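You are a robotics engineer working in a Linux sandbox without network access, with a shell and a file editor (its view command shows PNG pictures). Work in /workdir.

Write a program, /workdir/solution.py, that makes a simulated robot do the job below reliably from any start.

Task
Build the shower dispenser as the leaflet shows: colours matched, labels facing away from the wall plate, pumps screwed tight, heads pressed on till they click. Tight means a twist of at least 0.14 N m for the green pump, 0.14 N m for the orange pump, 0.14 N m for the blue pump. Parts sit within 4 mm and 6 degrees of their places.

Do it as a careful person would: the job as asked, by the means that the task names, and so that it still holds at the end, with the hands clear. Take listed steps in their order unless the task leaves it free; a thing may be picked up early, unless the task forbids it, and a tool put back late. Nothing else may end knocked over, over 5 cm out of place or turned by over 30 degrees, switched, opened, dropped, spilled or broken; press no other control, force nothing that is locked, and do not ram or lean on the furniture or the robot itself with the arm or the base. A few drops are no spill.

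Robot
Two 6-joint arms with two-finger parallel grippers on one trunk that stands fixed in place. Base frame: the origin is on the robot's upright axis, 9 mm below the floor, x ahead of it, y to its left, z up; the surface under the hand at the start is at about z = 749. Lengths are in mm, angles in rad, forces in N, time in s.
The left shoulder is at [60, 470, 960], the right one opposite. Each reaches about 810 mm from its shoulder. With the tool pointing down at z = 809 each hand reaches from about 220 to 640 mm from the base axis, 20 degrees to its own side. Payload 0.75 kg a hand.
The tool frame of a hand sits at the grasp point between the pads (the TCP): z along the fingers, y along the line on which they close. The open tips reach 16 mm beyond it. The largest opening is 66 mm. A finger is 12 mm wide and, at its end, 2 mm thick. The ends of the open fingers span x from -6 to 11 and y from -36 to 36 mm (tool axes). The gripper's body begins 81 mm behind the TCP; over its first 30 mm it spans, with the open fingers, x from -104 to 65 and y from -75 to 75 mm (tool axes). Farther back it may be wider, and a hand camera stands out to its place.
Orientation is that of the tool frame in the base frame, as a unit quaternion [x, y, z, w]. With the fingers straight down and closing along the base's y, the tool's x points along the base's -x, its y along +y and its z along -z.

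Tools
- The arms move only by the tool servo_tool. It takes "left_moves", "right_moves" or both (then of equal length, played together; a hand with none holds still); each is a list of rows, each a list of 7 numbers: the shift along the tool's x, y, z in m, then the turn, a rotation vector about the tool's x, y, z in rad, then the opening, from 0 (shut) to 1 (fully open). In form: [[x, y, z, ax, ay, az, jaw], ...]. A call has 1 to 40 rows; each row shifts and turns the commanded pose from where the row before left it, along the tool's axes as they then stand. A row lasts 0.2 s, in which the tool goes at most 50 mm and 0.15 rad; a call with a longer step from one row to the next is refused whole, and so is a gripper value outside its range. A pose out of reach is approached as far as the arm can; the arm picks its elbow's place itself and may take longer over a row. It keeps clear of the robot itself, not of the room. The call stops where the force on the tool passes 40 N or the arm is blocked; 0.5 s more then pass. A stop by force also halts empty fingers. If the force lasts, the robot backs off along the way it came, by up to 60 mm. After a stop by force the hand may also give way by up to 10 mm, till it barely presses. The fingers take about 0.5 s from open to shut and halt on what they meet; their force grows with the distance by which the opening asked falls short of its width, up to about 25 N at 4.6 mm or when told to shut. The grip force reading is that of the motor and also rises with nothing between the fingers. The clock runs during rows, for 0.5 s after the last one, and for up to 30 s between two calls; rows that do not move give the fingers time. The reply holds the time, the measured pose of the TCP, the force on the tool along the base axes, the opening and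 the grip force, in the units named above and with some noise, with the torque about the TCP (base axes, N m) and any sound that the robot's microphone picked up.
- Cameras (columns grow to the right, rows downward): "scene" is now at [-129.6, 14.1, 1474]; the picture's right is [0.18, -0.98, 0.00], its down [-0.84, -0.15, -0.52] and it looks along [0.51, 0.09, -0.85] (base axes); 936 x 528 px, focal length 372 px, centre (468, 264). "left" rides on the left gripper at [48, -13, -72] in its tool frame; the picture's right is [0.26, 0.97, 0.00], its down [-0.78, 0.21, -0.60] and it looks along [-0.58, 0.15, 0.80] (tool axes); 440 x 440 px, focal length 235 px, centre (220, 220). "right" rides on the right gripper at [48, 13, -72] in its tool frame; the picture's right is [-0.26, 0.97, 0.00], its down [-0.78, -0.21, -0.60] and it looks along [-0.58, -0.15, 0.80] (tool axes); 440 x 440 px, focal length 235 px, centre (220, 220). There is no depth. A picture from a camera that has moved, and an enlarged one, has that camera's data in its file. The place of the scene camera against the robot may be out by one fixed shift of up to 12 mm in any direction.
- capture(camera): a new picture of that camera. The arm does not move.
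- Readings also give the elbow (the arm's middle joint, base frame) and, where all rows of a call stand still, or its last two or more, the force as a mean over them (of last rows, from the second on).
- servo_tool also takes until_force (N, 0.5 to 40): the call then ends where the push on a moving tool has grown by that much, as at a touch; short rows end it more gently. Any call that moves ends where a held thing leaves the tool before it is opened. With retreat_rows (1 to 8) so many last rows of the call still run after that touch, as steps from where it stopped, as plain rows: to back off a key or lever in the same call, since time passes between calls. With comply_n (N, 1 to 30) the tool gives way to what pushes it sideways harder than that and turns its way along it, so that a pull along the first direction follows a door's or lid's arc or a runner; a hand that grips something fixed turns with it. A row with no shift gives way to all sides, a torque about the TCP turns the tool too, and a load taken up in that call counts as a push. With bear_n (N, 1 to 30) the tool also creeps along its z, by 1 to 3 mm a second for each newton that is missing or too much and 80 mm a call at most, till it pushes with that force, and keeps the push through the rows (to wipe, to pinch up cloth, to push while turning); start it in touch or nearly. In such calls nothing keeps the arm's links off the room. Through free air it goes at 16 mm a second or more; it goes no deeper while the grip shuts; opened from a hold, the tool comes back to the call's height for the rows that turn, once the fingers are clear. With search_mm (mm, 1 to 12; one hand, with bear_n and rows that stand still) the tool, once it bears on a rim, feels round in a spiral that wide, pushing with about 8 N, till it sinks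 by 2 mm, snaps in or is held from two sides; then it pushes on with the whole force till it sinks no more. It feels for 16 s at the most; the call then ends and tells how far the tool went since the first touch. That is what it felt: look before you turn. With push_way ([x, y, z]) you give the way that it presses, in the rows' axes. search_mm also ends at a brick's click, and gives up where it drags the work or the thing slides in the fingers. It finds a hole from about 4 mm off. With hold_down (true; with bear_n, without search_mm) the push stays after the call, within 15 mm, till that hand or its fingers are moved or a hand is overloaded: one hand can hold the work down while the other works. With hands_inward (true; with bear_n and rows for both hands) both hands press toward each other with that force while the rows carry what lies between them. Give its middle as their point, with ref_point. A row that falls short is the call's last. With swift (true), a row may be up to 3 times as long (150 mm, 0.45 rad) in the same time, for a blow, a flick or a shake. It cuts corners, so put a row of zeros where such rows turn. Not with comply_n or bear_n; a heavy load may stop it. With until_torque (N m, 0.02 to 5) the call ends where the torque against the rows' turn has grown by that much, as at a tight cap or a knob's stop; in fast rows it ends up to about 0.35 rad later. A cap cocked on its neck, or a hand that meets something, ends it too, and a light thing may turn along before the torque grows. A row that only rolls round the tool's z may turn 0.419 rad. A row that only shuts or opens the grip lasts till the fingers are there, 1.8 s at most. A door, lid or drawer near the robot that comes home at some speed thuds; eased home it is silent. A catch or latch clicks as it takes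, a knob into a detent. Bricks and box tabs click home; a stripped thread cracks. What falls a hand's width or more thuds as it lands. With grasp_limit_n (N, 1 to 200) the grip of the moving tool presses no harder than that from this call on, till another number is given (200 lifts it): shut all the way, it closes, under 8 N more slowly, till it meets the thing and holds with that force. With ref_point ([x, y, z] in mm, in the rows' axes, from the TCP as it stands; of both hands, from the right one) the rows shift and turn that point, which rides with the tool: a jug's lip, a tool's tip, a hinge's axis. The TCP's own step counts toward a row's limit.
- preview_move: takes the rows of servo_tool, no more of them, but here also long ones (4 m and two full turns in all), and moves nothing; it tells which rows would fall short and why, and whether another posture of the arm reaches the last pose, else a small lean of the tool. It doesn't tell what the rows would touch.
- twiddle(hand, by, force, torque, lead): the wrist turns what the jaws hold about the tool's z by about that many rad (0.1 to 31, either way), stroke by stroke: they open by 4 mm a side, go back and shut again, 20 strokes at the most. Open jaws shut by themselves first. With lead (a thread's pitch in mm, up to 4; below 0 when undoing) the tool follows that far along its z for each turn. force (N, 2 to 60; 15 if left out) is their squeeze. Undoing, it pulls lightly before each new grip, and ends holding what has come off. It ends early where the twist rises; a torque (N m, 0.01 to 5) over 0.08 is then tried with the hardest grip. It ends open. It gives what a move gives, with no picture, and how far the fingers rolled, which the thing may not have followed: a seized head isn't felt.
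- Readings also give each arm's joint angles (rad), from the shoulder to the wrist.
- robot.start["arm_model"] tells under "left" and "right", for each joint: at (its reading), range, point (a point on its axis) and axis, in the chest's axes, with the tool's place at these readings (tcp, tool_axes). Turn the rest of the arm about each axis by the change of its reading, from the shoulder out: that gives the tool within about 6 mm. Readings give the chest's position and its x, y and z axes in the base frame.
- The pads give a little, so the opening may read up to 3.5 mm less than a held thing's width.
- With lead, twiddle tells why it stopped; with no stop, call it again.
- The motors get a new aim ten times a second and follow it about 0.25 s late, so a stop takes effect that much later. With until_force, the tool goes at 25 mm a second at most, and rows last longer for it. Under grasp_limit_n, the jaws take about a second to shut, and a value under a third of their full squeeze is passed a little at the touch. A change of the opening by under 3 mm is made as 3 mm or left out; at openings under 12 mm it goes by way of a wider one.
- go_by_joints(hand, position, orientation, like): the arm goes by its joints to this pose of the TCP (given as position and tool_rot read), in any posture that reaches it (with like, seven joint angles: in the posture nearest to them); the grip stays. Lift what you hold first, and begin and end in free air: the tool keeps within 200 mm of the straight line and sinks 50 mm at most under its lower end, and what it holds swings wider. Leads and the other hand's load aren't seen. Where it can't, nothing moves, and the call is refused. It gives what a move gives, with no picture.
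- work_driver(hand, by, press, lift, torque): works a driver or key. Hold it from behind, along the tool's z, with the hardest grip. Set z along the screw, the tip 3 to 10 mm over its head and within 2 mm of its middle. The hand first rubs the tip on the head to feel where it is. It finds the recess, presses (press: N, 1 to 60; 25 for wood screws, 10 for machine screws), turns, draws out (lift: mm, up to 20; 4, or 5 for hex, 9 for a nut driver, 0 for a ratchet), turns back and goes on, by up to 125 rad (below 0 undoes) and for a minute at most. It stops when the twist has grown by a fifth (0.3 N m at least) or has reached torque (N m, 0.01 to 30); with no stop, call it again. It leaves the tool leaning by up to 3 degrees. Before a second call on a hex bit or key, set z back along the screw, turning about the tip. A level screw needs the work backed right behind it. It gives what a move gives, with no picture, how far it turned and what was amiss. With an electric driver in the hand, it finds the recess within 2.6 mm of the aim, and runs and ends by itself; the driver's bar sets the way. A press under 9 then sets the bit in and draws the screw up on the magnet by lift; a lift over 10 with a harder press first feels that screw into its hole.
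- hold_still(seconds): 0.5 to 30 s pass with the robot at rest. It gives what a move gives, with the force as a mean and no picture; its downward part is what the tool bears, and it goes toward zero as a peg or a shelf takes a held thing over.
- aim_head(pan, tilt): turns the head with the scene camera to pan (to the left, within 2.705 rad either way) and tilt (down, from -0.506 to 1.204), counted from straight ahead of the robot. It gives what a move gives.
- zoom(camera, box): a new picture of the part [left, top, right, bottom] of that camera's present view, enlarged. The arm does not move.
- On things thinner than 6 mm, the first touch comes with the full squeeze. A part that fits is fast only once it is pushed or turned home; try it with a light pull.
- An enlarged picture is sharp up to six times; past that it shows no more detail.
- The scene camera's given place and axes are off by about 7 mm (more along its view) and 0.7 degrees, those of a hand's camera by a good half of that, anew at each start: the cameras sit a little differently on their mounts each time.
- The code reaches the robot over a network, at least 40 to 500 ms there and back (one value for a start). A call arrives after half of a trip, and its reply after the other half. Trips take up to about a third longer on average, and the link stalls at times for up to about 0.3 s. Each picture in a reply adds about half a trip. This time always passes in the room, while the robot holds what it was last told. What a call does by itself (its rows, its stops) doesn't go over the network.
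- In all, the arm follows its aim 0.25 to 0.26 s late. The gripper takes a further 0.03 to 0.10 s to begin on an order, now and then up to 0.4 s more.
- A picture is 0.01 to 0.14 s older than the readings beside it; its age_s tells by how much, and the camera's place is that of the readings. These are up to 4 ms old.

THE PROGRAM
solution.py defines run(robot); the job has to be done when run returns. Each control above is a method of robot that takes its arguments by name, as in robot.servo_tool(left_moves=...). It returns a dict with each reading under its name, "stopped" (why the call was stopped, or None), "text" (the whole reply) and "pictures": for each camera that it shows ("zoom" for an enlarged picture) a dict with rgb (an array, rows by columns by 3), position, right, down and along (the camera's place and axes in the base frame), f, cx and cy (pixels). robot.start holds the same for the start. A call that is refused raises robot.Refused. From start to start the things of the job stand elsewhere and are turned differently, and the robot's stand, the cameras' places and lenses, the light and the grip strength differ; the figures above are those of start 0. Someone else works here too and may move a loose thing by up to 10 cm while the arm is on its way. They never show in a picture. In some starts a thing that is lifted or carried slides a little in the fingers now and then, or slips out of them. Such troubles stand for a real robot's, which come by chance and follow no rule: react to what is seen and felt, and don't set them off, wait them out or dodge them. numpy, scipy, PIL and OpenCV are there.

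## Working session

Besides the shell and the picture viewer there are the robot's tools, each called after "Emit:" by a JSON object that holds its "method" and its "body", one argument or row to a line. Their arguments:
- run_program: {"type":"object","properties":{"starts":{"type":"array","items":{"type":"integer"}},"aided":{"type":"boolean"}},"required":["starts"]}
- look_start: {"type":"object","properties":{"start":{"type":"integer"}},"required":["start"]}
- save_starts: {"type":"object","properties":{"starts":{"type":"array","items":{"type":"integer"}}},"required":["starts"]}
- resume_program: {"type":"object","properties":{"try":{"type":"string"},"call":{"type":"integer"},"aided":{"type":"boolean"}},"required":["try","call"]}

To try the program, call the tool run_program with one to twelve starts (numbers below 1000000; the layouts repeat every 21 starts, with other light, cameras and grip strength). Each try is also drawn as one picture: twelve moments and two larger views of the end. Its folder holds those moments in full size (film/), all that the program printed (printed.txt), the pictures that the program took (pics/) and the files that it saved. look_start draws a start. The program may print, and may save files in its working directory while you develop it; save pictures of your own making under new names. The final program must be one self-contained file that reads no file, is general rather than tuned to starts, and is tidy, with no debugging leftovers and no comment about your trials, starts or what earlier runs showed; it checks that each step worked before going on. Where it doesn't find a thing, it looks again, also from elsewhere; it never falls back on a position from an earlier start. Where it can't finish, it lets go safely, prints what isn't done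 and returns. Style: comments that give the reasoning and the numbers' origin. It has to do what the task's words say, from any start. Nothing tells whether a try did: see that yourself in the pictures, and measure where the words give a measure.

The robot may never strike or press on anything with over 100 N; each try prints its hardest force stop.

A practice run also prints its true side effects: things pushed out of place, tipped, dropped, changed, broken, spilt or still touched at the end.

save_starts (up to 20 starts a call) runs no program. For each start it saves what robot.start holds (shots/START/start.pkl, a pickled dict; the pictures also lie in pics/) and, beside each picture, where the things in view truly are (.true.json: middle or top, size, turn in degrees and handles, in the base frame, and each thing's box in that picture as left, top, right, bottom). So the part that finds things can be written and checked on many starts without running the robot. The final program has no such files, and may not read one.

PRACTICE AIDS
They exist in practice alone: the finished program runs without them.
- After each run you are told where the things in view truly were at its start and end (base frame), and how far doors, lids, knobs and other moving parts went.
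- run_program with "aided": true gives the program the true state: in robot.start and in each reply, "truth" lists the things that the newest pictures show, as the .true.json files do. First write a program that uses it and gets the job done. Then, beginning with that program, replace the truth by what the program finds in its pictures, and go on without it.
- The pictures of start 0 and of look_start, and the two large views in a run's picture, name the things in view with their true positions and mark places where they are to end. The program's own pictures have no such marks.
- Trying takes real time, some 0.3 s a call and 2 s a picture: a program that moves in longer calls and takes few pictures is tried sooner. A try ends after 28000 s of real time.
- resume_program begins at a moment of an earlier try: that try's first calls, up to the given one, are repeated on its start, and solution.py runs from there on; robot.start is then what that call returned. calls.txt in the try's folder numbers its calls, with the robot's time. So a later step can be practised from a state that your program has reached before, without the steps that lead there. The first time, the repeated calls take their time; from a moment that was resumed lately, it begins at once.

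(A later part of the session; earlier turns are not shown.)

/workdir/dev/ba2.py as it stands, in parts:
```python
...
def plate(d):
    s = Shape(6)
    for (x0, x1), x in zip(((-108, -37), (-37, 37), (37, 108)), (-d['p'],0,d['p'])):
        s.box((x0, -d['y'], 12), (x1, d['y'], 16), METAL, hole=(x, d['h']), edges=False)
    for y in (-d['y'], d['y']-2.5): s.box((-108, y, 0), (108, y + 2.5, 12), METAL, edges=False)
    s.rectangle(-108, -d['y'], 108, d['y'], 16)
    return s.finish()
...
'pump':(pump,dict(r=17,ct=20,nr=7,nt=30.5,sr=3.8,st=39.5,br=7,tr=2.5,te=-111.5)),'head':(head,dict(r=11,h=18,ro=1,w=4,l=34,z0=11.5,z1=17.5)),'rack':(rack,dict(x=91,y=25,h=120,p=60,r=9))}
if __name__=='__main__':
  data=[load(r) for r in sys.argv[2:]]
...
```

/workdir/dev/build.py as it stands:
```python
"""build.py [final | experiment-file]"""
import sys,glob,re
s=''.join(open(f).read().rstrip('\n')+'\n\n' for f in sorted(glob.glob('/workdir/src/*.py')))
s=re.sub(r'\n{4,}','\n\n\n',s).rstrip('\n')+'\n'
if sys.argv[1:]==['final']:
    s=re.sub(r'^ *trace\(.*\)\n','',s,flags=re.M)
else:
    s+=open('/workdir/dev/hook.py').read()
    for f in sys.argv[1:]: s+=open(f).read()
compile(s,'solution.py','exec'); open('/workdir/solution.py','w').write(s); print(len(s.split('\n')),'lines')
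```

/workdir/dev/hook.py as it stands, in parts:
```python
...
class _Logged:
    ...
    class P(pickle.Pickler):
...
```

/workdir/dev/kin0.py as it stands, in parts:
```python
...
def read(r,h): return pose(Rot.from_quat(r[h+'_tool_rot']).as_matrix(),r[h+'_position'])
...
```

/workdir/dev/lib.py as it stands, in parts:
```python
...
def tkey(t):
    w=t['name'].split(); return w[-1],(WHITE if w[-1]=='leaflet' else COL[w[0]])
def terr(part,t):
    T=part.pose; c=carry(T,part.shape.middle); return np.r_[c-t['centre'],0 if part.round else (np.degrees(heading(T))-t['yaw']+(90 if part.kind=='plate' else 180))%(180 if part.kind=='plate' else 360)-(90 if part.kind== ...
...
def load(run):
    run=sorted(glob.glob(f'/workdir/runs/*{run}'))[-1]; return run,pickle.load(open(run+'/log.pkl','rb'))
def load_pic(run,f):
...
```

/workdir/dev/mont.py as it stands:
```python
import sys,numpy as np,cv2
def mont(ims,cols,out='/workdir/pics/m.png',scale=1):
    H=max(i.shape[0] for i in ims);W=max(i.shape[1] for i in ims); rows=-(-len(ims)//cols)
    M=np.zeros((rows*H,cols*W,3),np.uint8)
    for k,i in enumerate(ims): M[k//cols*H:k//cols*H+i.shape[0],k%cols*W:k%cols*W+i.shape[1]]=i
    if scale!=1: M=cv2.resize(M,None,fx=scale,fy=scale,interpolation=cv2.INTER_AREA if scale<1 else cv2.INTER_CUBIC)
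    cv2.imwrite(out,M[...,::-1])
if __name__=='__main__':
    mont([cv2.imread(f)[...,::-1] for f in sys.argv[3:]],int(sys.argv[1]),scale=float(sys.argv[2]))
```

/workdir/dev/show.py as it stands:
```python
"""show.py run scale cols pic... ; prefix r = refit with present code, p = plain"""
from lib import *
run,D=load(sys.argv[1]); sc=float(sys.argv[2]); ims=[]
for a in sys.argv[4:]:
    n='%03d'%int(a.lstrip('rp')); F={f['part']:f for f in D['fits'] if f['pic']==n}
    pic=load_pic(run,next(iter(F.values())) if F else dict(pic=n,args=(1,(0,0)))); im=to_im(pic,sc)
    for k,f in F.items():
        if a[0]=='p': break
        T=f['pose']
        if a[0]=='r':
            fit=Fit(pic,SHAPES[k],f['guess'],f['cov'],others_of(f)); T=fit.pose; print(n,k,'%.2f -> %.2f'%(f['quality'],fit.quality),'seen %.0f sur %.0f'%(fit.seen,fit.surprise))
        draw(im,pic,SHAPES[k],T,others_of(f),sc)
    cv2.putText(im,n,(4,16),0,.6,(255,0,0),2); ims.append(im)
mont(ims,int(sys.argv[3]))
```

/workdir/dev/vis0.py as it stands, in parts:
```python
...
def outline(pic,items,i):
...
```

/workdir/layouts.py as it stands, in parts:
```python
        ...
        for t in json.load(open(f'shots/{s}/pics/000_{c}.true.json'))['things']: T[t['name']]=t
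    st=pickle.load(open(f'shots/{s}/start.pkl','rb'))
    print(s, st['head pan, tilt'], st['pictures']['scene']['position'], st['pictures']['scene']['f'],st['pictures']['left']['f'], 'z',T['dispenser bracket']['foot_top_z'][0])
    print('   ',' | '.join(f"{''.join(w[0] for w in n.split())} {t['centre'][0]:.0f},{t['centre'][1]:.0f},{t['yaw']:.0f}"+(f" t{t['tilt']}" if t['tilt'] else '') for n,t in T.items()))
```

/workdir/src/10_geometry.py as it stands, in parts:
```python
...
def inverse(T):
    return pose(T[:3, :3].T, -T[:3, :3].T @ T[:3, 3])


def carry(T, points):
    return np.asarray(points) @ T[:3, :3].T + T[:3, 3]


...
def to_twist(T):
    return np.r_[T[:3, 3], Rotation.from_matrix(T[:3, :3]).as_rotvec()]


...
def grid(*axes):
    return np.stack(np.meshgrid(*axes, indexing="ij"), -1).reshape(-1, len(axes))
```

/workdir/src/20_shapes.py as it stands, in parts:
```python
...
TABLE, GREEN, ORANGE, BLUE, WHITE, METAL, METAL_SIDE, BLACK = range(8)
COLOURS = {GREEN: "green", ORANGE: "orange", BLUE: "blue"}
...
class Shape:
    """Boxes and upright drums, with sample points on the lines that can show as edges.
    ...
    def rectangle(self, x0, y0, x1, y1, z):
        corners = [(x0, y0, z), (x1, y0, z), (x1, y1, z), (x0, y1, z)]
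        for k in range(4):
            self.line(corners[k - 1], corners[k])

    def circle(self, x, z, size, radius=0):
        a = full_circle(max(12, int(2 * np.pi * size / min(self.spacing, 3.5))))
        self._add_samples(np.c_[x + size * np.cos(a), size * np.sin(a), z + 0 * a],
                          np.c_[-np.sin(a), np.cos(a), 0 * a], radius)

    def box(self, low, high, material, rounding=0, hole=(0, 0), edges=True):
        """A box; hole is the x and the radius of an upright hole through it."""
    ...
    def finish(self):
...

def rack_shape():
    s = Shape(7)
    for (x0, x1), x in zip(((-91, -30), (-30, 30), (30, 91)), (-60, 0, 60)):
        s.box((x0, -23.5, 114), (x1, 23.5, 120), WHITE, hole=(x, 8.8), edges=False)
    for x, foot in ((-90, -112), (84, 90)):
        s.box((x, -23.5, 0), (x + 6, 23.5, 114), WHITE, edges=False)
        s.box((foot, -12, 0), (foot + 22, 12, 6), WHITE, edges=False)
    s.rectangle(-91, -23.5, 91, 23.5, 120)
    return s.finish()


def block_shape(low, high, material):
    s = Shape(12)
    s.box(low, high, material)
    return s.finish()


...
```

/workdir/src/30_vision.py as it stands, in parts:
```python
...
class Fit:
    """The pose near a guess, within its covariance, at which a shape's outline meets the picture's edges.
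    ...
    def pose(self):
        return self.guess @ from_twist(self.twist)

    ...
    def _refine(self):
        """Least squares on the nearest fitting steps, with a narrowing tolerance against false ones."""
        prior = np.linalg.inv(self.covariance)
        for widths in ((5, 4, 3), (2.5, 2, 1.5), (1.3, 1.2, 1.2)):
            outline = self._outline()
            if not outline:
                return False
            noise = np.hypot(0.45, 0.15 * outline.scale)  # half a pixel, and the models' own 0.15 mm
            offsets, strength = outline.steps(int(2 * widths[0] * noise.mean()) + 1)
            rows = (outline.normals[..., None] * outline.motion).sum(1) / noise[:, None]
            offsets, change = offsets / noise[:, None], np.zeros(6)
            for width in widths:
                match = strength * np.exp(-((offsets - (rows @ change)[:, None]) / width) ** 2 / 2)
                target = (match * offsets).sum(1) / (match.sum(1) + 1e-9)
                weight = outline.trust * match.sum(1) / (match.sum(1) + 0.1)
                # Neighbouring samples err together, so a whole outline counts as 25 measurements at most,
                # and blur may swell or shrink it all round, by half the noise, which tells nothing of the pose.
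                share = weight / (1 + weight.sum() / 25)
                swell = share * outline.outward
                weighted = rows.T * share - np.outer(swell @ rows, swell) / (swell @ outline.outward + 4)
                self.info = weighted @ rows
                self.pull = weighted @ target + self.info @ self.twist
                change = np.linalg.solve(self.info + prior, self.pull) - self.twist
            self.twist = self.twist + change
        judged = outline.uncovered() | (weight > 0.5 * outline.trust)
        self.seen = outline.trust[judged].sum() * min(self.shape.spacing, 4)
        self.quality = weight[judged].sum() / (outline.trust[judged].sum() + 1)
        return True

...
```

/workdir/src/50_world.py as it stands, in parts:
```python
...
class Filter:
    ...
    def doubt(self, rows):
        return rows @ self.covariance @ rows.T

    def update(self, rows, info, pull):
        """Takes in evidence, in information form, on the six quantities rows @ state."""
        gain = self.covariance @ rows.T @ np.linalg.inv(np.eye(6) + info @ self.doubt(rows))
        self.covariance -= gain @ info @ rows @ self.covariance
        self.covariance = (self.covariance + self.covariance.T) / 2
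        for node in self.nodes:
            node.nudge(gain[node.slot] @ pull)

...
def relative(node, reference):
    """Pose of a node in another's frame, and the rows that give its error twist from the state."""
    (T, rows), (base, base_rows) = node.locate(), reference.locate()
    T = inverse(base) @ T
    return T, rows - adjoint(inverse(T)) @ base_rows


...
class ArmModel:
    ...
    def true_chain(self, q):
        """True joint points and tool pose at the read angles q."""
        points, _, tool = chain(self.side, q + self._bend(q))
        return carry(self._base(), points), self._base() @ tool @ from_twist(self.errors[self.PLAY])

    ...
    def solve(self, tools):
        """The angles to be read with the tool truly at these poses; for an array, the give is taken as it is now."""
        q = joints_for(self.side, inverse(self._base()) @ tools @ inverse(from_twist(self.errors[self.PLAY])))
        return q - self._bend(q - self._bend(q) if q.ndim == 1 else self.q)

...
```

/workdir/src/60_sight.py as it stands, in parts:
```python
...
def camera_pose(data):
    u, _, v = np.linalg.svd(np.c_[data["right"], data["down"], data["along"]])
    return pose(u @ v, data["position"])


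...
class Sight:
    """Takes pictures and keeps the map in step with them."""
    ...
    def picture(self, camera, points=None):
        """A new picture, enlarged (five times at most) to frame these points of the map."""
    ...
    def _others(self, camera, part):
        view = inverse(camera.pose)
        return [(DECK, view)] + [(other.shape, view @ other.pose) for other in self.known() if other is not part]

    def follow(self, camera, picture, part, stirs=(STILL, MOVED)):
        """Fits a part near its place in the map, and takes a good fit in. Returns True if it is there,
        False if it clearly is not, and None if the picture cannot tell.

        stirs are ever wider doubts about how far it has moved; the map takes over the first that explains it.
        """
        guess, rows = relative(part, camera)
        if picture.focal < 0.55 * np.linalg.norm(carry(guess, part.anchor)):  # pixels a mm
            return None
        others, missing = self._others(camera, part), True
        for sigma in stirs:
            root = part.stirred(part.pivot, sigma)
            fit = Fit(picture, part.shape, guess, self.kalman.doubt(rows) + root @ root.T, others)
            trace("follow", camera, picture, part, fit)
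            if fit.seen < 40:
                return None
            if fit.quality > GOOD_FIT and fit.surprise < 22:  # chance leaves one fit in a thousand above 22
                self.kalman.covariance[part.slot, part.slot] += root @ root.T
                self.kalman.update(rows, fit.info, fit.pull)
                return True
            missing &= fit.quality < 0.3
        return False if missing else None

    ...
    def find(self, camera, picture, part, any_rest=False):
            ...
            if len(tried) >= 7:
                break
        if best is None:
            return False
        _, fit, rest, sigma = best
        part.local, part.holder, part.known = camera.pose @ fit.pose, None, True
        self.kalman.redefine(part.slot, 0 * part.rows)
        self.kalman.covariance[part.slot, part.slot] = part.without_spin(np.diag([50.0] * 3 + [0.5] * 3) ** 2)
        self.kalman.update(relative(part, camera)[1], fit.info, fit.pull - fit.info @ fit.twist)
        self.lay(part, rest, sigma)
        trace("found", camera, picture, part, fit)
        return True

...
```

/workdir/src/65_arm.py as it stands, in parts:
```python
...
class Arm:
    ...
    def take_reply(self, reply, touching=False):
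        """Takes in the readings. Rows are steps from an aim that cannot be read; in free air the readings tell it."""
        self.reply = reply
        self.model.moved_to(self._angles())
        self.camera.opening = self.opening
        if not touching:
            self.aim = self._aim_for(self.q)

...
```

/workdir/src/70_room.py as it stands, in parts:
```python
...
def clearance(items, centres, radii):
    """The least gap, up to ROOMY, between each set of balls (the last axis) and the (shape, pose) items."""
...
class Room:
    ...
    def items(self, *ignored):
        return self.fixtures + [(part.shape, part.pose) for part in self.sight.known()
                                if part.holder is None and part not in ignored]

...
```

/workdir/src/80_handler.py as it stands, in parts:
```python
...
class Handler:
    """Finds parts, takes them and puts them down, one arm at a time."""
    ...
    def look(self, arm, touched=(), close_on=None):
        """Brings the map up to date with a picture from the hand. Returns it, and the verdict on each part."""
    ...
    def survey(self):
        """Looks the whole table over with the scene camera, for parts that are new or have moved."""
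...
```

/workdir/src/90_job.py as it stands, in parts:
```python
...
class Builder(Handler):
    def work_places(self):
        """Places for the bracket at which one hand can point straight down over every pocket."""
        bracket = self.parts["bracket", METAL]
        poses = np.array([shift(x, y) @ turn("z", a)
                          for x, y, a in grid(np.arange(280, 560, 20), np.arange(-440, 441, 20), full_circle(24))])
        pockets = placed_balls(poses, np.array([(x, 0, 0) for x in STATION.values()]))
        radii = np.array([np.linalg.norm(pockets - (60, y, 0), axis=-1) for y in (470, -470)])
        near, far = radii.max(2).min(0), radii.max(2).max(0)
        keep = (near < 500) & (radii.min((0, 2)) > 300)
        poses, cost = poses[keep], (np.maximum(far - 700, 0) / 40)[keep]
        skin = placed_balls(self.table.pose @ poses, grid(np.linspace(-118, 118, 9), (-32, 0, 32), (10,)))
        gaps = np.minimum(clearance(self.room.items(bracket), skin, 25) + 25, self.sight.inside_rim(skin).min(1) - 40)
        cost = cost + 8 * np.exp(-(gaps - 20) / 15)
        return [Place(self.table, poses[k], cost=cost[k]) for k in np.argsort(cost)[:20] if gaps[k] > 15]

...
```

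View /workdir/pics/m.png

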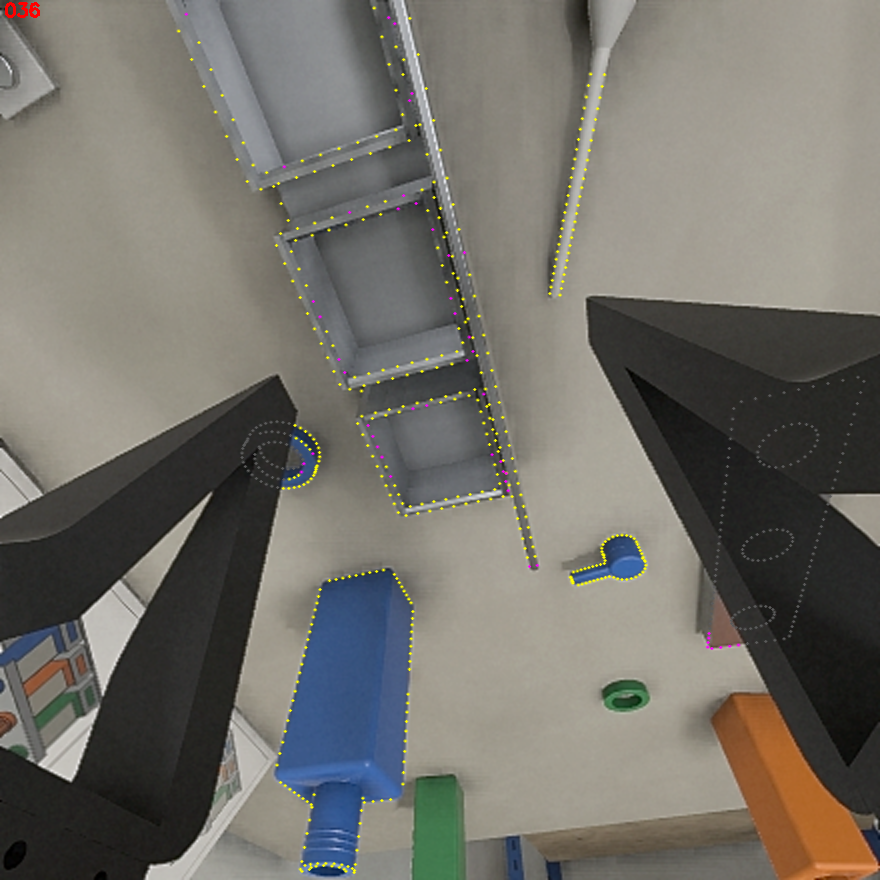

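```bash
cd /workdir && for r in 008_start0 009_start6 009_start11 008_start1; do cut -c1-250 runs/$r/trace.txt | head -26 | grep  " look [rl]" | grep '!'; echo; done; ls runs/013_start6/pics | head -20; cat > dev/t9.py <<'E'
# offline replay of survey + calibration
from lib import *
import json
from PIL import Image
def replies(run):
    D=pickle.load(open(run+'/log.pkl','rb')); files=sorted(f for f in glob.glob(run+'/pics/*.png') if '/000_' not in f); i=0; L=[]
    for n,k,r in D['log']:
        if n in('capture','zoom'):
            if i>=len(files): break
            r=dict(r,file=files[i]); i+=1
        L.append((n,k,r))
    return L
def withpic(n,k,r):
    j=json.load(open(r['file'][:-4]+'.json')); return dict(r,pictures={('zoom' if n=='zoom' else k['camera']):dict(j,rgb=np.array(Image.open(r['file']).convert('RGB')))})
if __name__=='__main__':
    L=replies(load(sys.argv[1])[0]); print(L[0][2]['file'],open(L[0][2]['file'][:-4]+'.json').read())
E
python3 dev/t9.py 013_start6
```

```text
 18    40   look r ra:0.80 br:0.76!28 br:0.82 opu:0.72!45 opu:0.73 bpu:0.70!15 bhe:0.58!16
 29    69   look l gbo:0.68 br:0.74!14 pl:0.67!22
 31    77   look l bbo:0.73 br:0.64!36 br:0.67!24

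 14    27   look r ra:0.81 gpu:0.83!12 opu:0.70 bpu:0.62 ghe:0.85 ohe:0.76!21

 14    30   look r ra:0.86 gpu:0.67 opu:0.80 bpu:0.80 ghe:0.85!14
 35    77   look l br:0.57!18 opu:0.68 bpu:0.65 ohe:0.70

 14    26   look r ra:0.60 gpu:0.81 bpu:0.81 ohe:0.79!19
 31    64   look l obo:0.49!20 obo:0.50 bbo:0.70

000_left.json
000_left.png
000_right.json
000_right.png
000_scene.json
000_scene.png
001_left.json
001_left.png
002_right.json
002_right.png
007_scene.json
007_scene.png
008_zoom.json
008_zoom.png
009_zoom.json
009_zoom.png
010_zoom.json
010_zoom.png
011_zoom.json
011_zoom.png
/workdir/runs/013_start6/pics/001_left.png {"position": [296.9, 66.1, 1065.3], "right": [-0.2533, 0.9672, 0.0164], "down": [0.7822, 0.1948, 0.5917], "along": [0.5692, 0.1627, -0.8059], "f": 235.2, "cx": 220.0, "cy": 220.0, "age_s": 0.115}
```

```bash
cd /workdir && head -8 runs/013_start6/calls.txt | cut -c1-100; sed -i '/^if __name__/,$d' dev/t9.py; cat >> dev/t9.py <<'E'
class RP:
    def __init__(s,L): s.L=L; s.i=0; s.start=None
    def __getattr__(s,n):
        def f(**k):
            while s.L[s.i][0]!=n: s.i+=1
            s.i+=1; e=s.L[s.i-1]; return withpic(*e) if 'file' in e[2] else e[2]
        return f
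def nm(p): return (p.name[0] if p.material<=3 else '')+p.kind[:2]
def replay(name,nlooks=11,verbose=True):
    run=load(name)[0]; L=replies(run); R=RP(L); R.start=pickle.load(open('shots/%d/start.pkl'%int(run.split('start')[-1]),'rb'))
    truth={}
    for e in L[::-1]: truth.update({tkey(t):t for t in e[2].get('truth',[])})
    H=Handler(R); H.park=lambda a:None; H.survey(); n=0
    while R.i<len(L) and n<nlooks:
        nme,k,r=L[R.i]
        if nme=='servo_tool': H.arms['right_moves' in k].take_reply(r); R.i+=1
        elif nme=='capture':
            a=H.arms[k['camera']=='right']; TR.clear(); T0=a.model.pose; H.look(a); n+=1
            if verbose: print(R.i,a.name[0],to_twist(inverse(T0)@a.model.pose)*[1,1,1,57,57,57],' '.join('%s:%.2f!%.0f'%(nm(t[3]),t[4].quality,t[4].surprise) for t in TR if t[0]=='follow' and t[4].seen>40))
        else: R.i+=1
    for a in H.arms: print(a.model.errors[:6]*57.3,a.model.errors[6:12]*1e3,a.model.errors[12:15],a.model.errors[15:18]*57.3,a.camera.local[:3,3],np.sqrt(np.diag(H.kalman.doubt(a.camera.rows)))[:3])
    print(' '.join(nm(p)+str(terr(p,truth[k])[:3]) for k,p in H.parts.items() if p.known and k in truth and p.kind not in('pump',)))
    return H
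if __name__=='__main__':
    for a in sys.argv[1:]: replay(a)
E
python3 dev/t9.py 013_start6
```

```text
1 0.2 s capture
2 0.5 s capture
3 5.3 s servo_tool
4 7.8 s servo_tool
5 9.1 s aim_head
6 9.3 s capture
7 9.7 s zoom
8 10.1 s zoom
14 r [ 2.   5.7  2.8 -1.8 -0.1 -0. ] ra:0.82!3 gpu:0.83!10 opu:0.71!8 ghe:0.24!49 ghe:0.84!2 ohe:0.75!105 ohe:0.80!1
16 r [ 0.7  1.   0.1  0.3  0.4 -0.1] ra:0.81!1 br:0.77!2 gpu:0.78!5 bco:0.83!1 ghe:0.45!18 ghe:0.79!1
18 r [-0.1  0.4 -7.2  0.4  0.4 -0.3] br:0.73!12 pl:0.70!4 gpu:0.65!49 gpu:0.66!0 bco:0.84!3 ghe:0.82!3
20 r [ 1.6 -0.9  3.5 -0.1  0.1  0.7] bbo:0.85!2 br:0.70!15 bco:0.80!1 bhe:0.82!1
22 r [ 3.  -2.1  0.9 -0.1  0.   0.2] ra:0.61!12 br:0.20!24 br:0.56!3 gpu:0.75!52 gpu:0.76!1 opu:0.80!9 bpu:0.76!5 ohe:0.69!59 ohe:0.78!0
25 l [ 7.3  8.7  1.  -2.4  0.9  0.9] gbo:0.87!3 obo:0.78!3 gco:0.76!15
27 l [ 1.1  4.5  0.2 -0.1  0.1  0.4] obo:0.83!1 bbo:0.85!3 pl:0.71!2 gco:0.83!2 oco:0.82!0 bhe:0.82!1
29 l [-0.4  0.9  0.4 -0.   0.1  0.3] obo:0.86!3 pl:0.59!3 gco:0.83!2 oco:0.83!0 bhe:0.78!1
31 l [-0.3 -1.3  0.3  0.3 -0.   0.1] bbo:0.52!1 bbo:0.50!0 bhe:0.71!2
33 l [ 0.8 -0.  -1.7 -0.   0.1  0.2] gbo:0.59!2 gco:0.70!1 oco:0.73!1
36 r [-5.5 -4.9  0.8  0.  -0.2 -0.6] bbo:0.87!13 br:0.24!31 br:0.72!3 gpu:0.79!20 bco:0.78!11 bhe:0.87!5
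[ 0.2  0.3  0.3 -2.5 -0.1  0.2] [ 0.  -0.6  0.6 -0.1  4.   0. ] [-0.4  7.9 -0.6] [ 0.2 -0.1 -0. ] [ 47.4 -14.  -75.4] [0.7 1.2 1.5]
[ 0.5  1.8 -1.   2.2  0.2 -0.8] [ 0.  -3.1  2.7 -1.1 -1.4  0. ] [11.7 -3.8  0.4] [0.5 0.4 0. ] [ 47.4  13.8 -69.7] [0.5 0.9 1.2]
gbo[-0.7 15.4 -4.3] obo[-1.2 12.  -4.5] bbo[ 2.4 13.2 -4.2] br[ 5.7 10.3 -5.5] pl[ 1.  10.8 -4.8] gco[-0.6 13.  -4.6] oco[ 1.2 13.8 -4.8] bco[ 3.8 12.5 -4.7] ghe[ 7.5 13.6 -5.2] ohe[14.5  7.  -5.3] bhe[ 0.6 11.2 -4.9]
```

```bash
cd /workdir && python3 - <<'E'
p='src/30_vision.py'; s=open(p).read()
s=s.replace('''            offsets, change = offsets / noise[:, None], np.zeros(6)
''','''            offsets, change = offsets / noise[:, None], np.zeros(6)
            swell = outline.outward[:, None] * (np.isin(outline.signal, list(COLOURS))[:, None] == (True, False))
''').replace('''                # Neighbouring samples err together, so a whole outline counts as 25 measurements at most,
                # and blur may swell or shrink it all round, by half the noise, which tells nothing of the pose.
                share = weight / (1 + weight.sum() / 25)
                swell = share * outline.outward
                weighted = rows.T * share - np.outer(swell @ rows, swell) / (swell @ outline.outward + 4)
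''','''                # Neighbouring samples err together, so a whole outline counts as 25 measurements at most. Blur
                # may swell or shrink its coloured and its grey stretches by half the noise, whatever the pose.
                share = weight / (1 + weight.sum() / 25)
                weighted, swelling = rows.T * share, swell.T * share
                weighted -= weighted @ swell @ np.linalg.solve(swelling @ swell + 4 * np.eye(2), swelling)
''')
open(p,'w').write(s)
E
python3 dev/t9.py 013_start6 013_start0
```

```text
14 r [ 1.8  5.8  2.6 -1.7 -0.2  0. ] ra:0.83!3 gpu:0.83!11 opu:0.71!6 bpu:0.67!2 ghe:0.21!48 ghe:0.84!1 ohe:0.75!109 ohe:0.80!1
16 r [ 0.8  1.4  0.9  0.2  0.4 -0.2] ra:0.80!1 br:0.76!2 gpu:0.77!6 bco:0.82!2 ghe:0.42!19 ghe:0.79!1
18 r [ 0.5  0.4 -8.6  0.4  0.4 -0.4] br:0.73!15 pl:0.70!3 gpu:0.63!68 gpu:0.66!0 bco:0.84!3 ghe:0.81!3
20 r [ 1.5 -0.3  4.3 -0.5  0.2  0.8] bbo:0.85!5 br:0.70!16 bco:0.80!1 bhe:0.82!0
22 r [ 3.  -2.1  1.4 -0.2  0.   0.2] ra:0.60!11 br:0.18!15 br:0.54!3 gpu:0.74!55 gpu:0.77!1 opu:0.79!6 bpu:0.75!2 ohe:0.71!61 ohe:0.78!0
25 l [ 7.3  9.3  1.3 -2.4  0.9  0.9] gbo:0.87!3 obo:0.78!3 gco:0.76!15
27 l [ 0.9  4.4  0.  -0.1  0.1  0.4] obo:0.83!1 bbo:0.84!3 pl:0.71!2 gco:0.83!2 oco:0.82!1 bhe:0.82!1
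29 l [-0.4  0.9  0.5 -0.   0.1  0.3] obo:0.86!3 pl:0.59!3 gco:0.83!2 oco:0.83!0 bhe:0.78!1
31 l [-0.3 -1.2  0.3  0.3 -0.   0.1] bbo:0.51!1 bbo:0.50!0 br:0.55!2 br:0.52!1 bhe:0.71!2
33 l [ 0.8  0.  -1.7 -0.   0.1  0.2] gbo:0.59!2 gco:0.70!2 oco:0.73!2
36 r [-3.8 -2.4  1.7 -0.  -0.2 -0.2] bbo:0.87!11 br:0.68!18 gpu:0.79!31 gpu:0.80!0 bco:0.83!1 bhe:0.87!1
[ 0.3  0.2  0.3 -2.5 -0.1  0.2] [ 0.  -0.5  0.6  0.1  3.9  0. ] [-1.4  6.5 -0.4] [ 0.2 -0.1 -0. ] [ 47.4 -14.  -75.4] [0.7 1.2 1.5]
[ 0.5  1.5 -0.9  2.2  0.2 -0.6] [ 0.  -3.   2.2 -6.2 -4.9  0. ] [ 9.7 -5.1 -1.2] [0.4 0.4 0. ] [ 47.1  14.3 -70.8] [0.4 0.9 1.1]
gbo[-1.9 13.9 -4.1] obo[-2.3 10.6 -4.2] bbo[ 1.  11.9 -3.9] br[ 3.3  9.7 -5. ] pl[-0.1  9.4 -4.5] gco[-1.8 11.6 -4.3] oco[-0.1 12.4 -4.5] bco[ 2.3 11.2 -4.4] ghe[ 6.4 12.5 -4.8] ohe[13.9  5.5 -5.3] bhe[-0.4 10.  -4.6]
14 r [-1.3 -6.6 -0.9  1.3 -0.2  2.3] ra:0.79!3 gpu:0.75!2 ghe:0.83!44 ghe:0.83!2 ohe:0.77!24 ohe:0.75!1
16 r [ 2.8 -2.2  5.4 -0.  -0.1 -0.9] br:0.83!4 gpu:0.61!9 bpu:0.76!1 ghe:0.86!25 ghe:0.85!1 ohe:0.85!24 ohe:0.84!1 bhe:0.85!9
18 r [ 2.3  3.3 -3.6  0.7  0.1 -0.6] ra:0.81!11 br:0.76!31 br:0.82!1 gpu:0.68!6 opu:0.79!33 opu:0.80!1 bpu:0.69!7 ghe:0.87!13 ohe:0.77!4 bhe:0.79!27 bhe:0.79!0
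20 r [-2.7 -2.  -2.4  0.2  0.  -0.5] bbo:0.81!5 br:0.62!11 opu:0.79!7
22 r [ 0.7  0.1  1.8 -0.3  0.2 -0.3] ra:0.75!41 ra:0.78!9 bpu:0.76!12
25 l [-4.7  8.4  5.4 -1.1  1.7  0.6] obo:0.79!2 pl:0.33!1 pl:0.47!1 gco:0.82!3 oco:0.82!2 bco:0.75!2
27 l [-5.1 -1.8 -3.1  0.  -0.6 -0.4] gbo:0.52!3 gbo:0.82!1 bbo:0.72!1 br:0.76!3 pl:0.69!4 gco:0.81!2
29 l [-0.7  1.7  2.   0.  -0.5 -0.1] gbo:0.84!1 br:0.72!7 pl:0.55!7 gco:0.53!1 gco:0.58!0 bco:0.85!3
31 l [-1.6 -0.1 -0.8 -0.  -0.3 -0.3] bbo:0.65!2 br:0.76!4 opu:0.80!10
33 l [-0.1 -0.9 -0.4  0.  -0.1  0.1] gbo:0.67!1 obo:0.67!5 bbo:0.85!1 gco:0.48!0 gco:0.49!0 bco:0.79!2
35 l [-0.1  0.6  1.2 -0.2 -0.1 -0.1] bbo:0.81!3 ra:0.28!9 ra:0.43!27 br:0.68!9 opu:0.77!1 bpu:0.50!9 bpu:0.52!0
[ 0.1  0.7  0.1 -2.1  1.2  0.7] [ 0.  -0.2 -1.1  1.9 -4.7  0. ] [8.2 1.8 0.4] [-0.   0.2 -0. ] [ 47.8 -14.6 -70.6] [0.5 1.1 1.2]
[ 1.1  1.2  0.2 -1.4 -1.   2.5] [ 0.  -2.   0.5 -2.1 -0.9  0. ] [11.  -0.4  1.6] [0.2 0.3 0.1] [ 51.   14.3 -74.3] [0.6 1.4 1.4]
gbo[ 7.6  6.6 -8.8] obo[ 6.2  7.4 -8.4] bbo[ 7.8  6.6 -8.5] br[ 6.4  5.8 -7.7] pl[ 5.3  4.9 -8. ] gco[ 6.5  7.7 -8.5] oco[ 5.8  9.4 -8.6] bco[ 6.8  7.6 -8.5] ghe[ 9.5  3.2 -8.4] ohe[ 8.3  3.2 -8.6] bhe[ 7.5  4.7 -8. ]
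```

```bash
cd /workdir && cat > dev/t15.py <<'E'
from t9 import *
import lib
f0=Sight.follow
Sight.follow=lambda s,c,pic,p,*a: None if p.kind in sys.argv[1] else f0(s,c,pic,p,*a)
for a in sys.argv[2:]: replay(a,5)
E
python3 dev/t15.py rack 013_start6 013_start0;  python3 dev/t15.py pump 013_start6; python3 dev/show.py 013_start6 1.5 2 14 22
```

```text
14 r [ 2.4  7.3  0.5 -2.4 -0.4 -0.2] br:0.20!6 br:0.13!8 gpu:0.81!3 opu:0.73!3 bpu:0.68!1 ghe:0.85!1 ohe:0.79!8
16 r [-0.7  1.5 -2.6  0.1  0.1  0.2] br:0.83!2 gpu:0.78!3 bco:0.85!1 ghe:0.81!0
18 r [ 0.5 -0.8  1.7  0.1 -0.2  0.1] br:0.73!2 pl:0.69!2 gpu:0.65!3 bco:0.84!1 ghe:0.84!0
20 r [ 1.2 -1.9  0.3  0.2  0.2  0.1] bbo:0.86!1 br:0.72!3 bco:0.81!1 bhe:0.84!0
22 r [-0.8  0.4  0.5 -0.1  0.1 -0.3] br:0.57!3 gpu:0.76!2 opu:0.73!4 bpu:0.73!3 ohe:0.78!1
[0. 0. 0. 0. 0. 0.] [0. 0. 0. 0. 0. 0.] [0. 0. 0.] [0. 0. 0.] [ 47.  -12.8 -72.2] [2.5 2.5 3.5]
[-0.1 -0.4  0.5  2.4  0.  -1.3] [0.  0.1 1.1 0.3 2.8 0. ] [-0.   1.   2.2] [ 0.1  0.2 -0. ] [ 47.4  13.9 -74. ] [0.6 1.  1.2]
gbo[-11.6  10.9  -1. ] obo[-11.9   7.1  -1. ] bbo[-8.2  9.  -1. ] br[-6.1  6.8 -1.6] pl[-9.7  6.4 -1.4] gco[-11.5   8.3  -1.2] oco[-9.8  9.7 -1.2] bco[-6.8  8.2 -1.2] ghe[-4.4  6.3 -1.5] ohe[-3.4  6.3 -1.9] bhe[-9.8  6.9 -1.5]
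14 r [-1.9 -5.1 -2.6  0.6  0.6  1.1] gpu:0.77!1 ghe:0.86!7 ohe:0.78!1
16 r [ 4.9  0.  -1.2 -0.9  0.4  0.1] br:0.84!1 gpu:0.60!1 bpu:0.76!2 ghe:0.85!1 ohe:0.85!0 bhe:0.85!0
18 r [ 2.3  0.2  6.1  0.1 -0.2 -0.1] br:0.82!7 gpu:0.68!0 opu:0.80!16 bpu:0.69!1 ghe:0.86!0 ohe:0.80!1 bhe:0.80!2
20 r [-0.6  0.7 -0.2  0.2 -0.1  0.1] bbo:0.82!1 br:0.65!4 opu:0.84!3
22 r [0. 0. 0. 0. 0. 0.] bpu:0.50!2 bpu:0.49!0
[0. 0. 0. 0. 0. 0.] [0. 0. 0. 0. 0. 0.] [0. 0. 0.] [0. 0. 0.] [ 47.1 -12.3 -72.8] [2.5 2.5 3.5]
[ 0.5  0.3  0.1 -1.  -1.   2. ] [0.  0.1 0.8 1.2 1.7 0. ] [ 3.9 -0.6  0.7] [-0.  -0.1  0. ] [ 50.9  15.  -74.9] [0.7 1.6 1.4]
gbo[ 6.6  2.8 -7.5] obo[ 5.8  3.4 -7.4] bbo[ 6.5  2.5 -7.4] br[ 4.7  1.7 -7. ] pl[ 4.1  2.6 -6.9] gco[ 5.4  3.4 -7.5] oco[ 5.4  3.9 -7.5] bco[ 5.8  3.  -7.5] ghe[ 5.2  0.1 -6.8] ohe[ 4.7  0.3 -6.9] bhe[ 4.3  1.1 -6.9]
14 r [ 1.6  6.   3.2 -1.2 -0.2  0.8] ra:0.83!3 ghe:0.85!68 ghe:0.83!3 ohe:0.79!29 ohe:0.80!1
16 r [ 0.  -1.4  0.2  0.5  0.7 -0.7] ra:0.81!1 br:0.76!4 bco:0.83!1 ghe:0.44!5 ghe:0.79!1
18 r [ 0.5 -1.7 -8.5  0.3  0.4 -0.5] br:0.73!9 pl:0.69!3 bco:0.84!1 ghe:0.82!2
20 r [ 1.  -0.6  2.7 -0.5  0.1  0.6] bbo:0.85!3 br:0.72!11 bco:0.80!0 bhe:0.84!0
22 r [ 3.3 -3.1  0.1 -0.1  0.1  0. ] ra:0.62!19 br:0.18!16 br:0.57!4 ohe:0.77!48 ohe:0.79!1
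[0. 0. 0. 0. 0. 0.] [0. 0. 0. 0. 0. 0.] [0. 0. 0.] [0. 0. 0.] [ 47.  -12.8 -72.2] [2.5 2.5 3.5]
[ 0.5  1.2 -0.2  2.2  0.3 -0.3] [  0.   -2.4  -0.4  -9.6 -14.9   0. ] [ 5.  -3.3  2.1] [0.3 0.3 0. ] [ 48.   14.4 -69.7] [0.6 1.1 1.2]
gbo[-3.9 14.9 -1.6] obo[-4.9 12.6 -1.7] bbo[-3.1 13.  -1.5] br[ 9.  -1.6 -2.4] pl[-4.2 12.  -2.1] gco[-4.8 13.4 -1.9] oco[-3.8 13.7 -1.9] bco[-2.4 12.6 -1.9] ghe[-0.  14.2 -2.4] ohe[ 7.9  5.9 -2.6] bhe[-4.5 12.  -2.1]
```

View /workdir/pics/m.png

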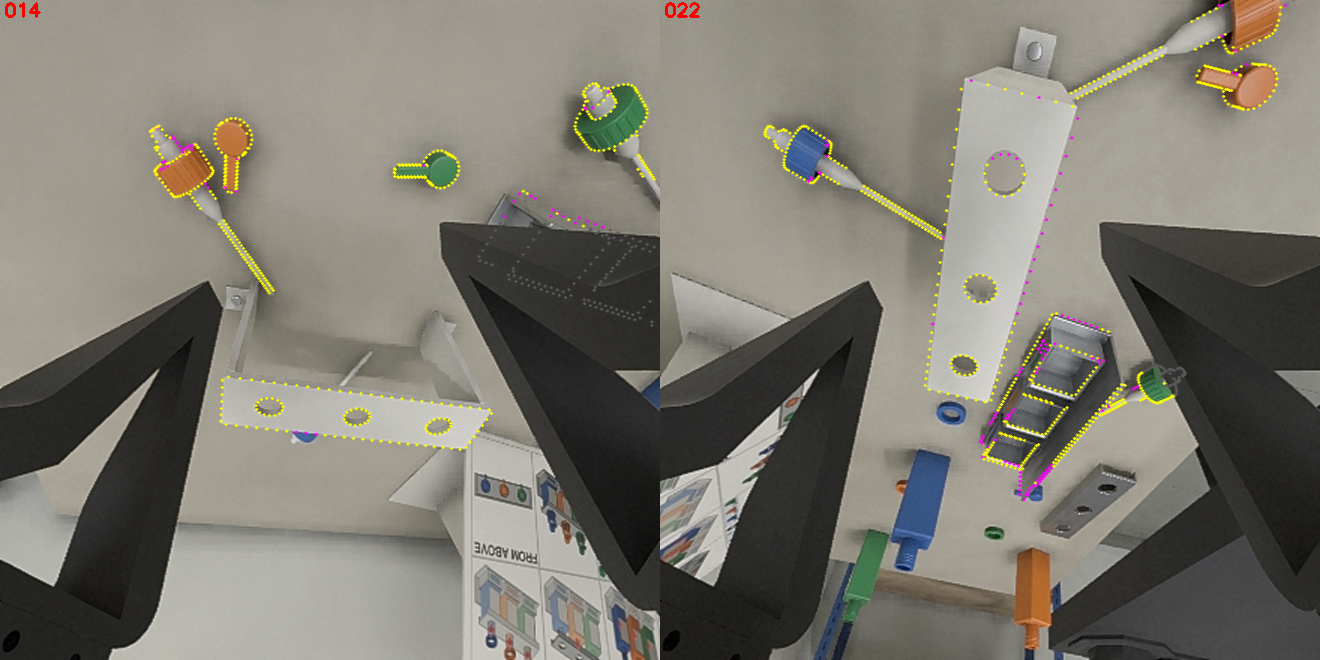

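```bash
cd /workdir && cat > dev/t15.py <<'E'
from t9 import *
f0=Sight.follow; V=[]
def f1(s,c,pic,p,*a):
    if p.kind!='rack': return f0(s,c,pic,p,*a)
    g,rows=relative(p,c); fit=Fit(pic,p.shape,g,s.kalman.doubt(rows)+np.diag([5,5,5,.02,.02,.02])**2,s._others(c,p))
    if fit.quality>.6 and c.holder: V.append((c,c.holder.q,fit))
Sight.follow=f1
for a in sys.argv[1:]:
    V.clear(); H=replay(a,5,False); A=[];b=[]
    for c,q,fit in V:
        E=c.holder.true_chain(q)[1]@c.local; A.append(np.c_[np.eye(3),-E[:3,:3]@carry(fit.pose,(0,0,120))]); b.append(E[:3,3])
    A=np.vstack(A);b=np.hstack(b); x=np.linalg.lstsq(A,b,rcond=None)[0]; print('RACK',len(V),'scale %.3f height %.1f'%(x[3],x[2]-H.table.pose[2,3]),A@x-b)
E
python3 dev/t15.py 013_start6 013_start0 009_start11 | grep RACK
```

```text
RACK 3 scale 0.972 height 129.1 [ 3.4  0.3 -2.7 -2.7 -0.2  2.  -0.7 -0.1  0.7]
RACK 4 scale 0.983 height 126.8 [ 0.4  0.3 -2.6  3.3  1.9  0.6 -1.8  0.   2.  -1.9 -2.3 -0. ]
RACK 4 scale 0.987 height 126.7 [ 2.1 -0.2 -1.2 -0.5 -2.3 -1.8 -1.9  2.8  2.5  0.3 -0.3  0.5]
```

```bash
cd /workdir && cat layouts.py; cat > dev/lay.py <<'E'
from lib import *
import json
def truth_of(s):
    T={}
    for f in glob.glob(f'/workdir/shots/{s}/pics/*.true.json'):
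        j=json.load(open(f)); j=j if isinstance(j,list) else j['things']
        for t in j: T[tkey(t)]=t
    return T
if __name__=='__main__':
    print(list(truth_of(0).values())[8])
    ims=[]
    for s in range(20):
        d=pickle.load(open(f'shots/{s}/start.pkl','rb'))['pictures']['scene']; T=truth_of(s); z=T['bracket',METAL]['foot_top_z'][0] if ('bracket',METAL) in T else 741
        g=grid(np.arange(830,170,-3.),np.arange(690,-690,-3.)); P=carry(inverse(camera_pose(d)),np.c_[g,0*g[:,0]+z+8]); uv=(P[:,:2]/P[:,2:]*d['f']+(d['cx'],d['cy'])).reshape(220,460,2).astype(np.float32)
        im=cv2.remap(d['rgb'],uv,None,cv2.INTER_LINEAR)
        for y in(470,-470):
            cv2.circle(im,(int((690-y)/3),int((830-60)/3)),int(560/3),(255,255,0),1)
        cv2.putText(im,str(s),(4,20),0,.7,(255,0,0),2); ims.append(im)
    mont(ims,4)
E
python3 dev/lay.py
```

```text
import json,pickle
import numpy as np
for s in range(20):
    T={}
    for c in ['scene','right','left']:
        for t in json.load(open(f'shots/{s}/pics/000_{c}.true.json'))['things']: T[t['name']]=t
    st=pickle.load(open(f'shots/{s}/start.pkl','rb'))
    print(s, st['head pan, tilt'], st['pictures']['scene']['position'], st['pictures']['scene']['f'],st['pictures']['left']['f'], 'z',T['dispenser bracket']['foot_top_z'][0])
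    print('   ',' | '.join(f"{''.join(w[0] for w in n.split())} {t['centre'][0]:.0f},{t['centre'][1]:.0f},{t['yaw']:.0f}"+(f" t{t['tilt']}" if t['tilt'] else '') for n,t in T.items()))
{'name': 'green pump', 'centre': [266.0, -256.0, 761.0], 'size': [34.0, 34.0, 151.0], 'yaw': -169.0, 'tilt': 83, 'foot_top_z': [730.0, 791.0]}
```

View /workdir/pics/m.png

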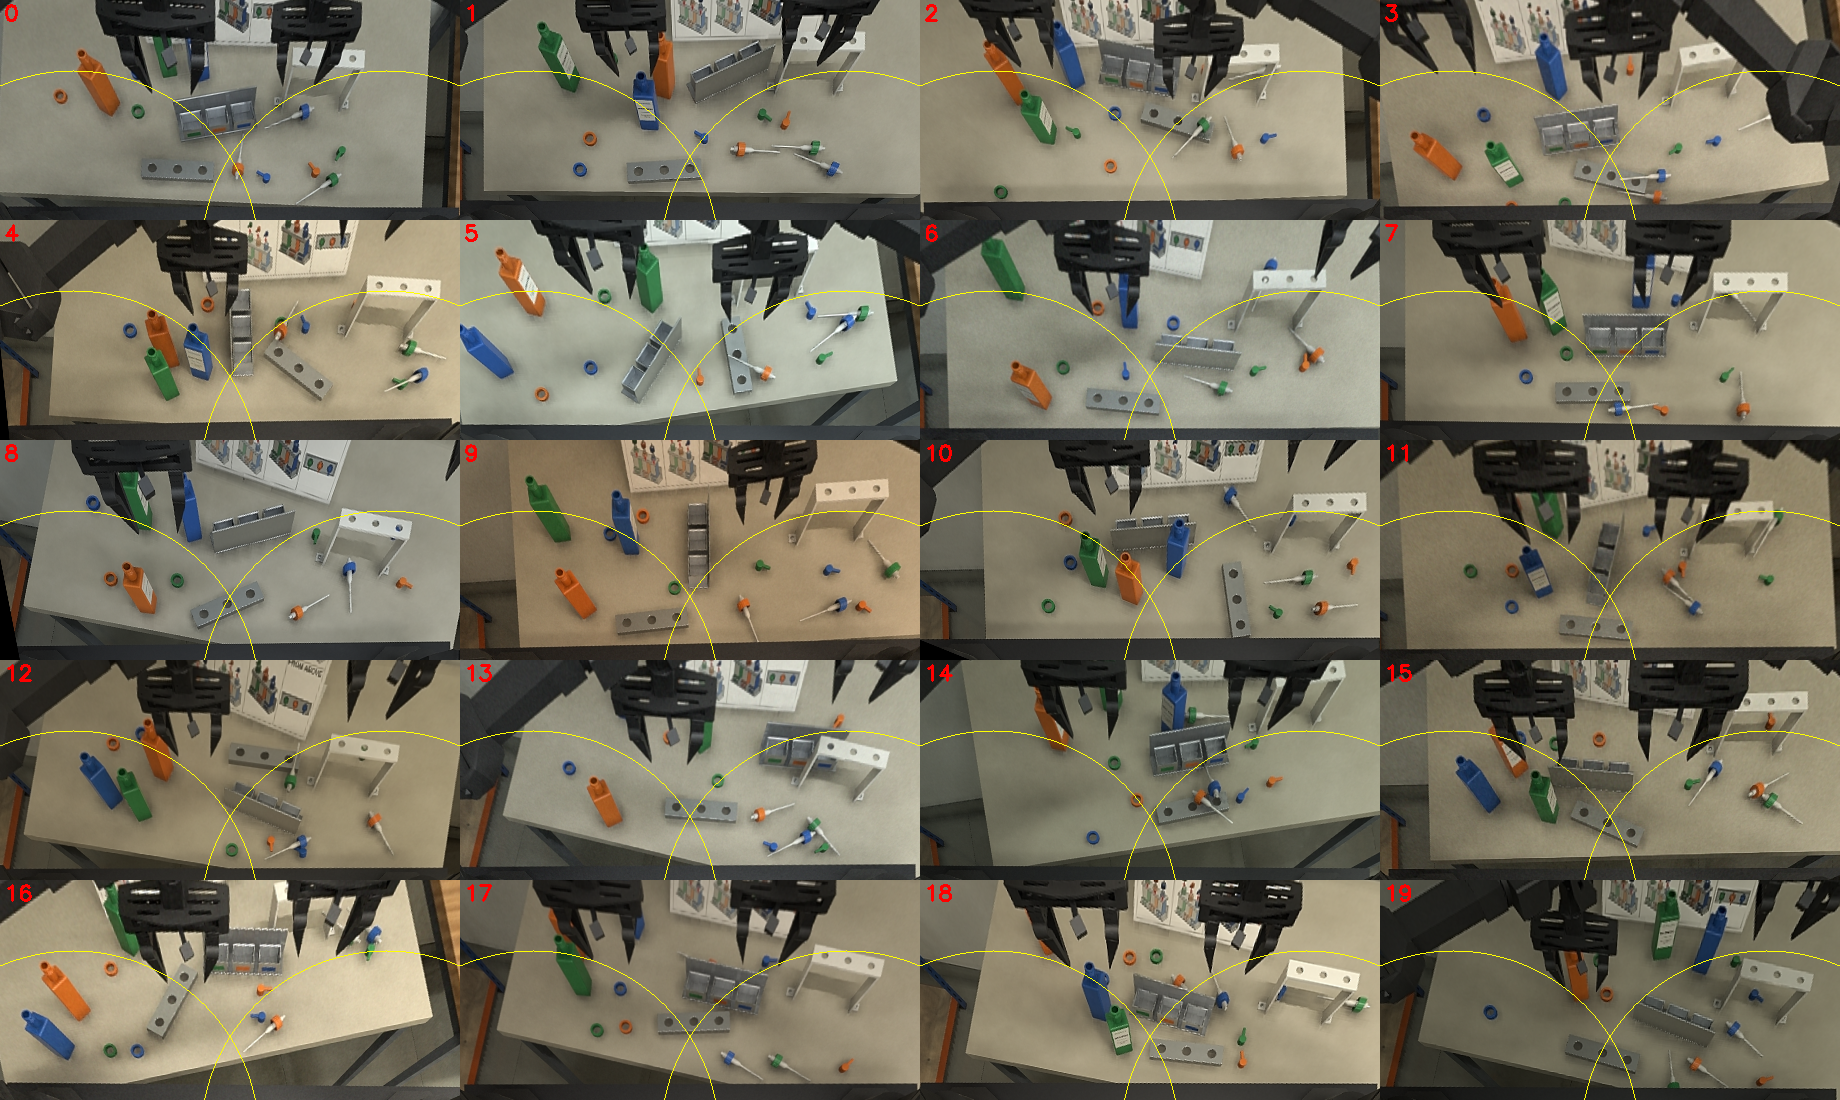

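```bash
cd /workdir && python3 - <<'E'
p='src/20_shapes.py'; s=open(p).read()
a=s.index('def rack_shape'); b=s.index('def block_shape')
s=s[:a]+'''def rack_shape():
    s = Shape(7)
    for (x0, x1), x in zip(((-90, -30), (-30, 30), (30, 90)), (-60, 0, 60)):
        s.box((x0, -23, 121), (x1, 23, 127), WHITE, hole=(x, 8.7), edges=False)
    for x, foot in ((-90, -112), (84, 90)):
        s.box((x, -23, 0), (x + 6, 23, 121), WHITE, edges=False)
        s.box((foot, -12, 0), (foot + 22, 12, 6), WHITE, edges=False)
    s.rectangle(-90, -23, 90, 23, 127)
    return s.finish()


'''+s[b:]
open(p,'w').write(s)
p='src/60_sight.py'; s=open(p).read()
s=s.replace('''        self.kalman.update(relative(part, camera)[1], fit.info, fit.pull - fit.info @ fit.twist)
''','''        trust = 0.02 if part.kind == "rack" else 0.5  # the rack's model is only good enough to keep clear of it
        self.kalman.update(relative(part, camera)[1], trust * fit.info, trust * (fit.pull - fit.info @ fit.twist))
''').replace('''        guess, rows = relative(part, camera)
        if picture.focal''','''        guess, rows = relative(part, camera)
        if part.kind == "rack":  # it is bolted down
            return True
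        if picture.focal''')
open(p,'w').write(s)
p='src/90_job.py'; s=open(p).read()
s=s.replace('''        cost = cost + 8''','''        plate = self.parts["plate", METAL]
        gaps = np.minimum(gaps, clearance([(plate.shape, plate.pose)], skin, 70) + 25)
        cost = cost + 8''')
open(p,'w').write(s)
E
python3 dev/build.py
```

```text
1896 lines
```

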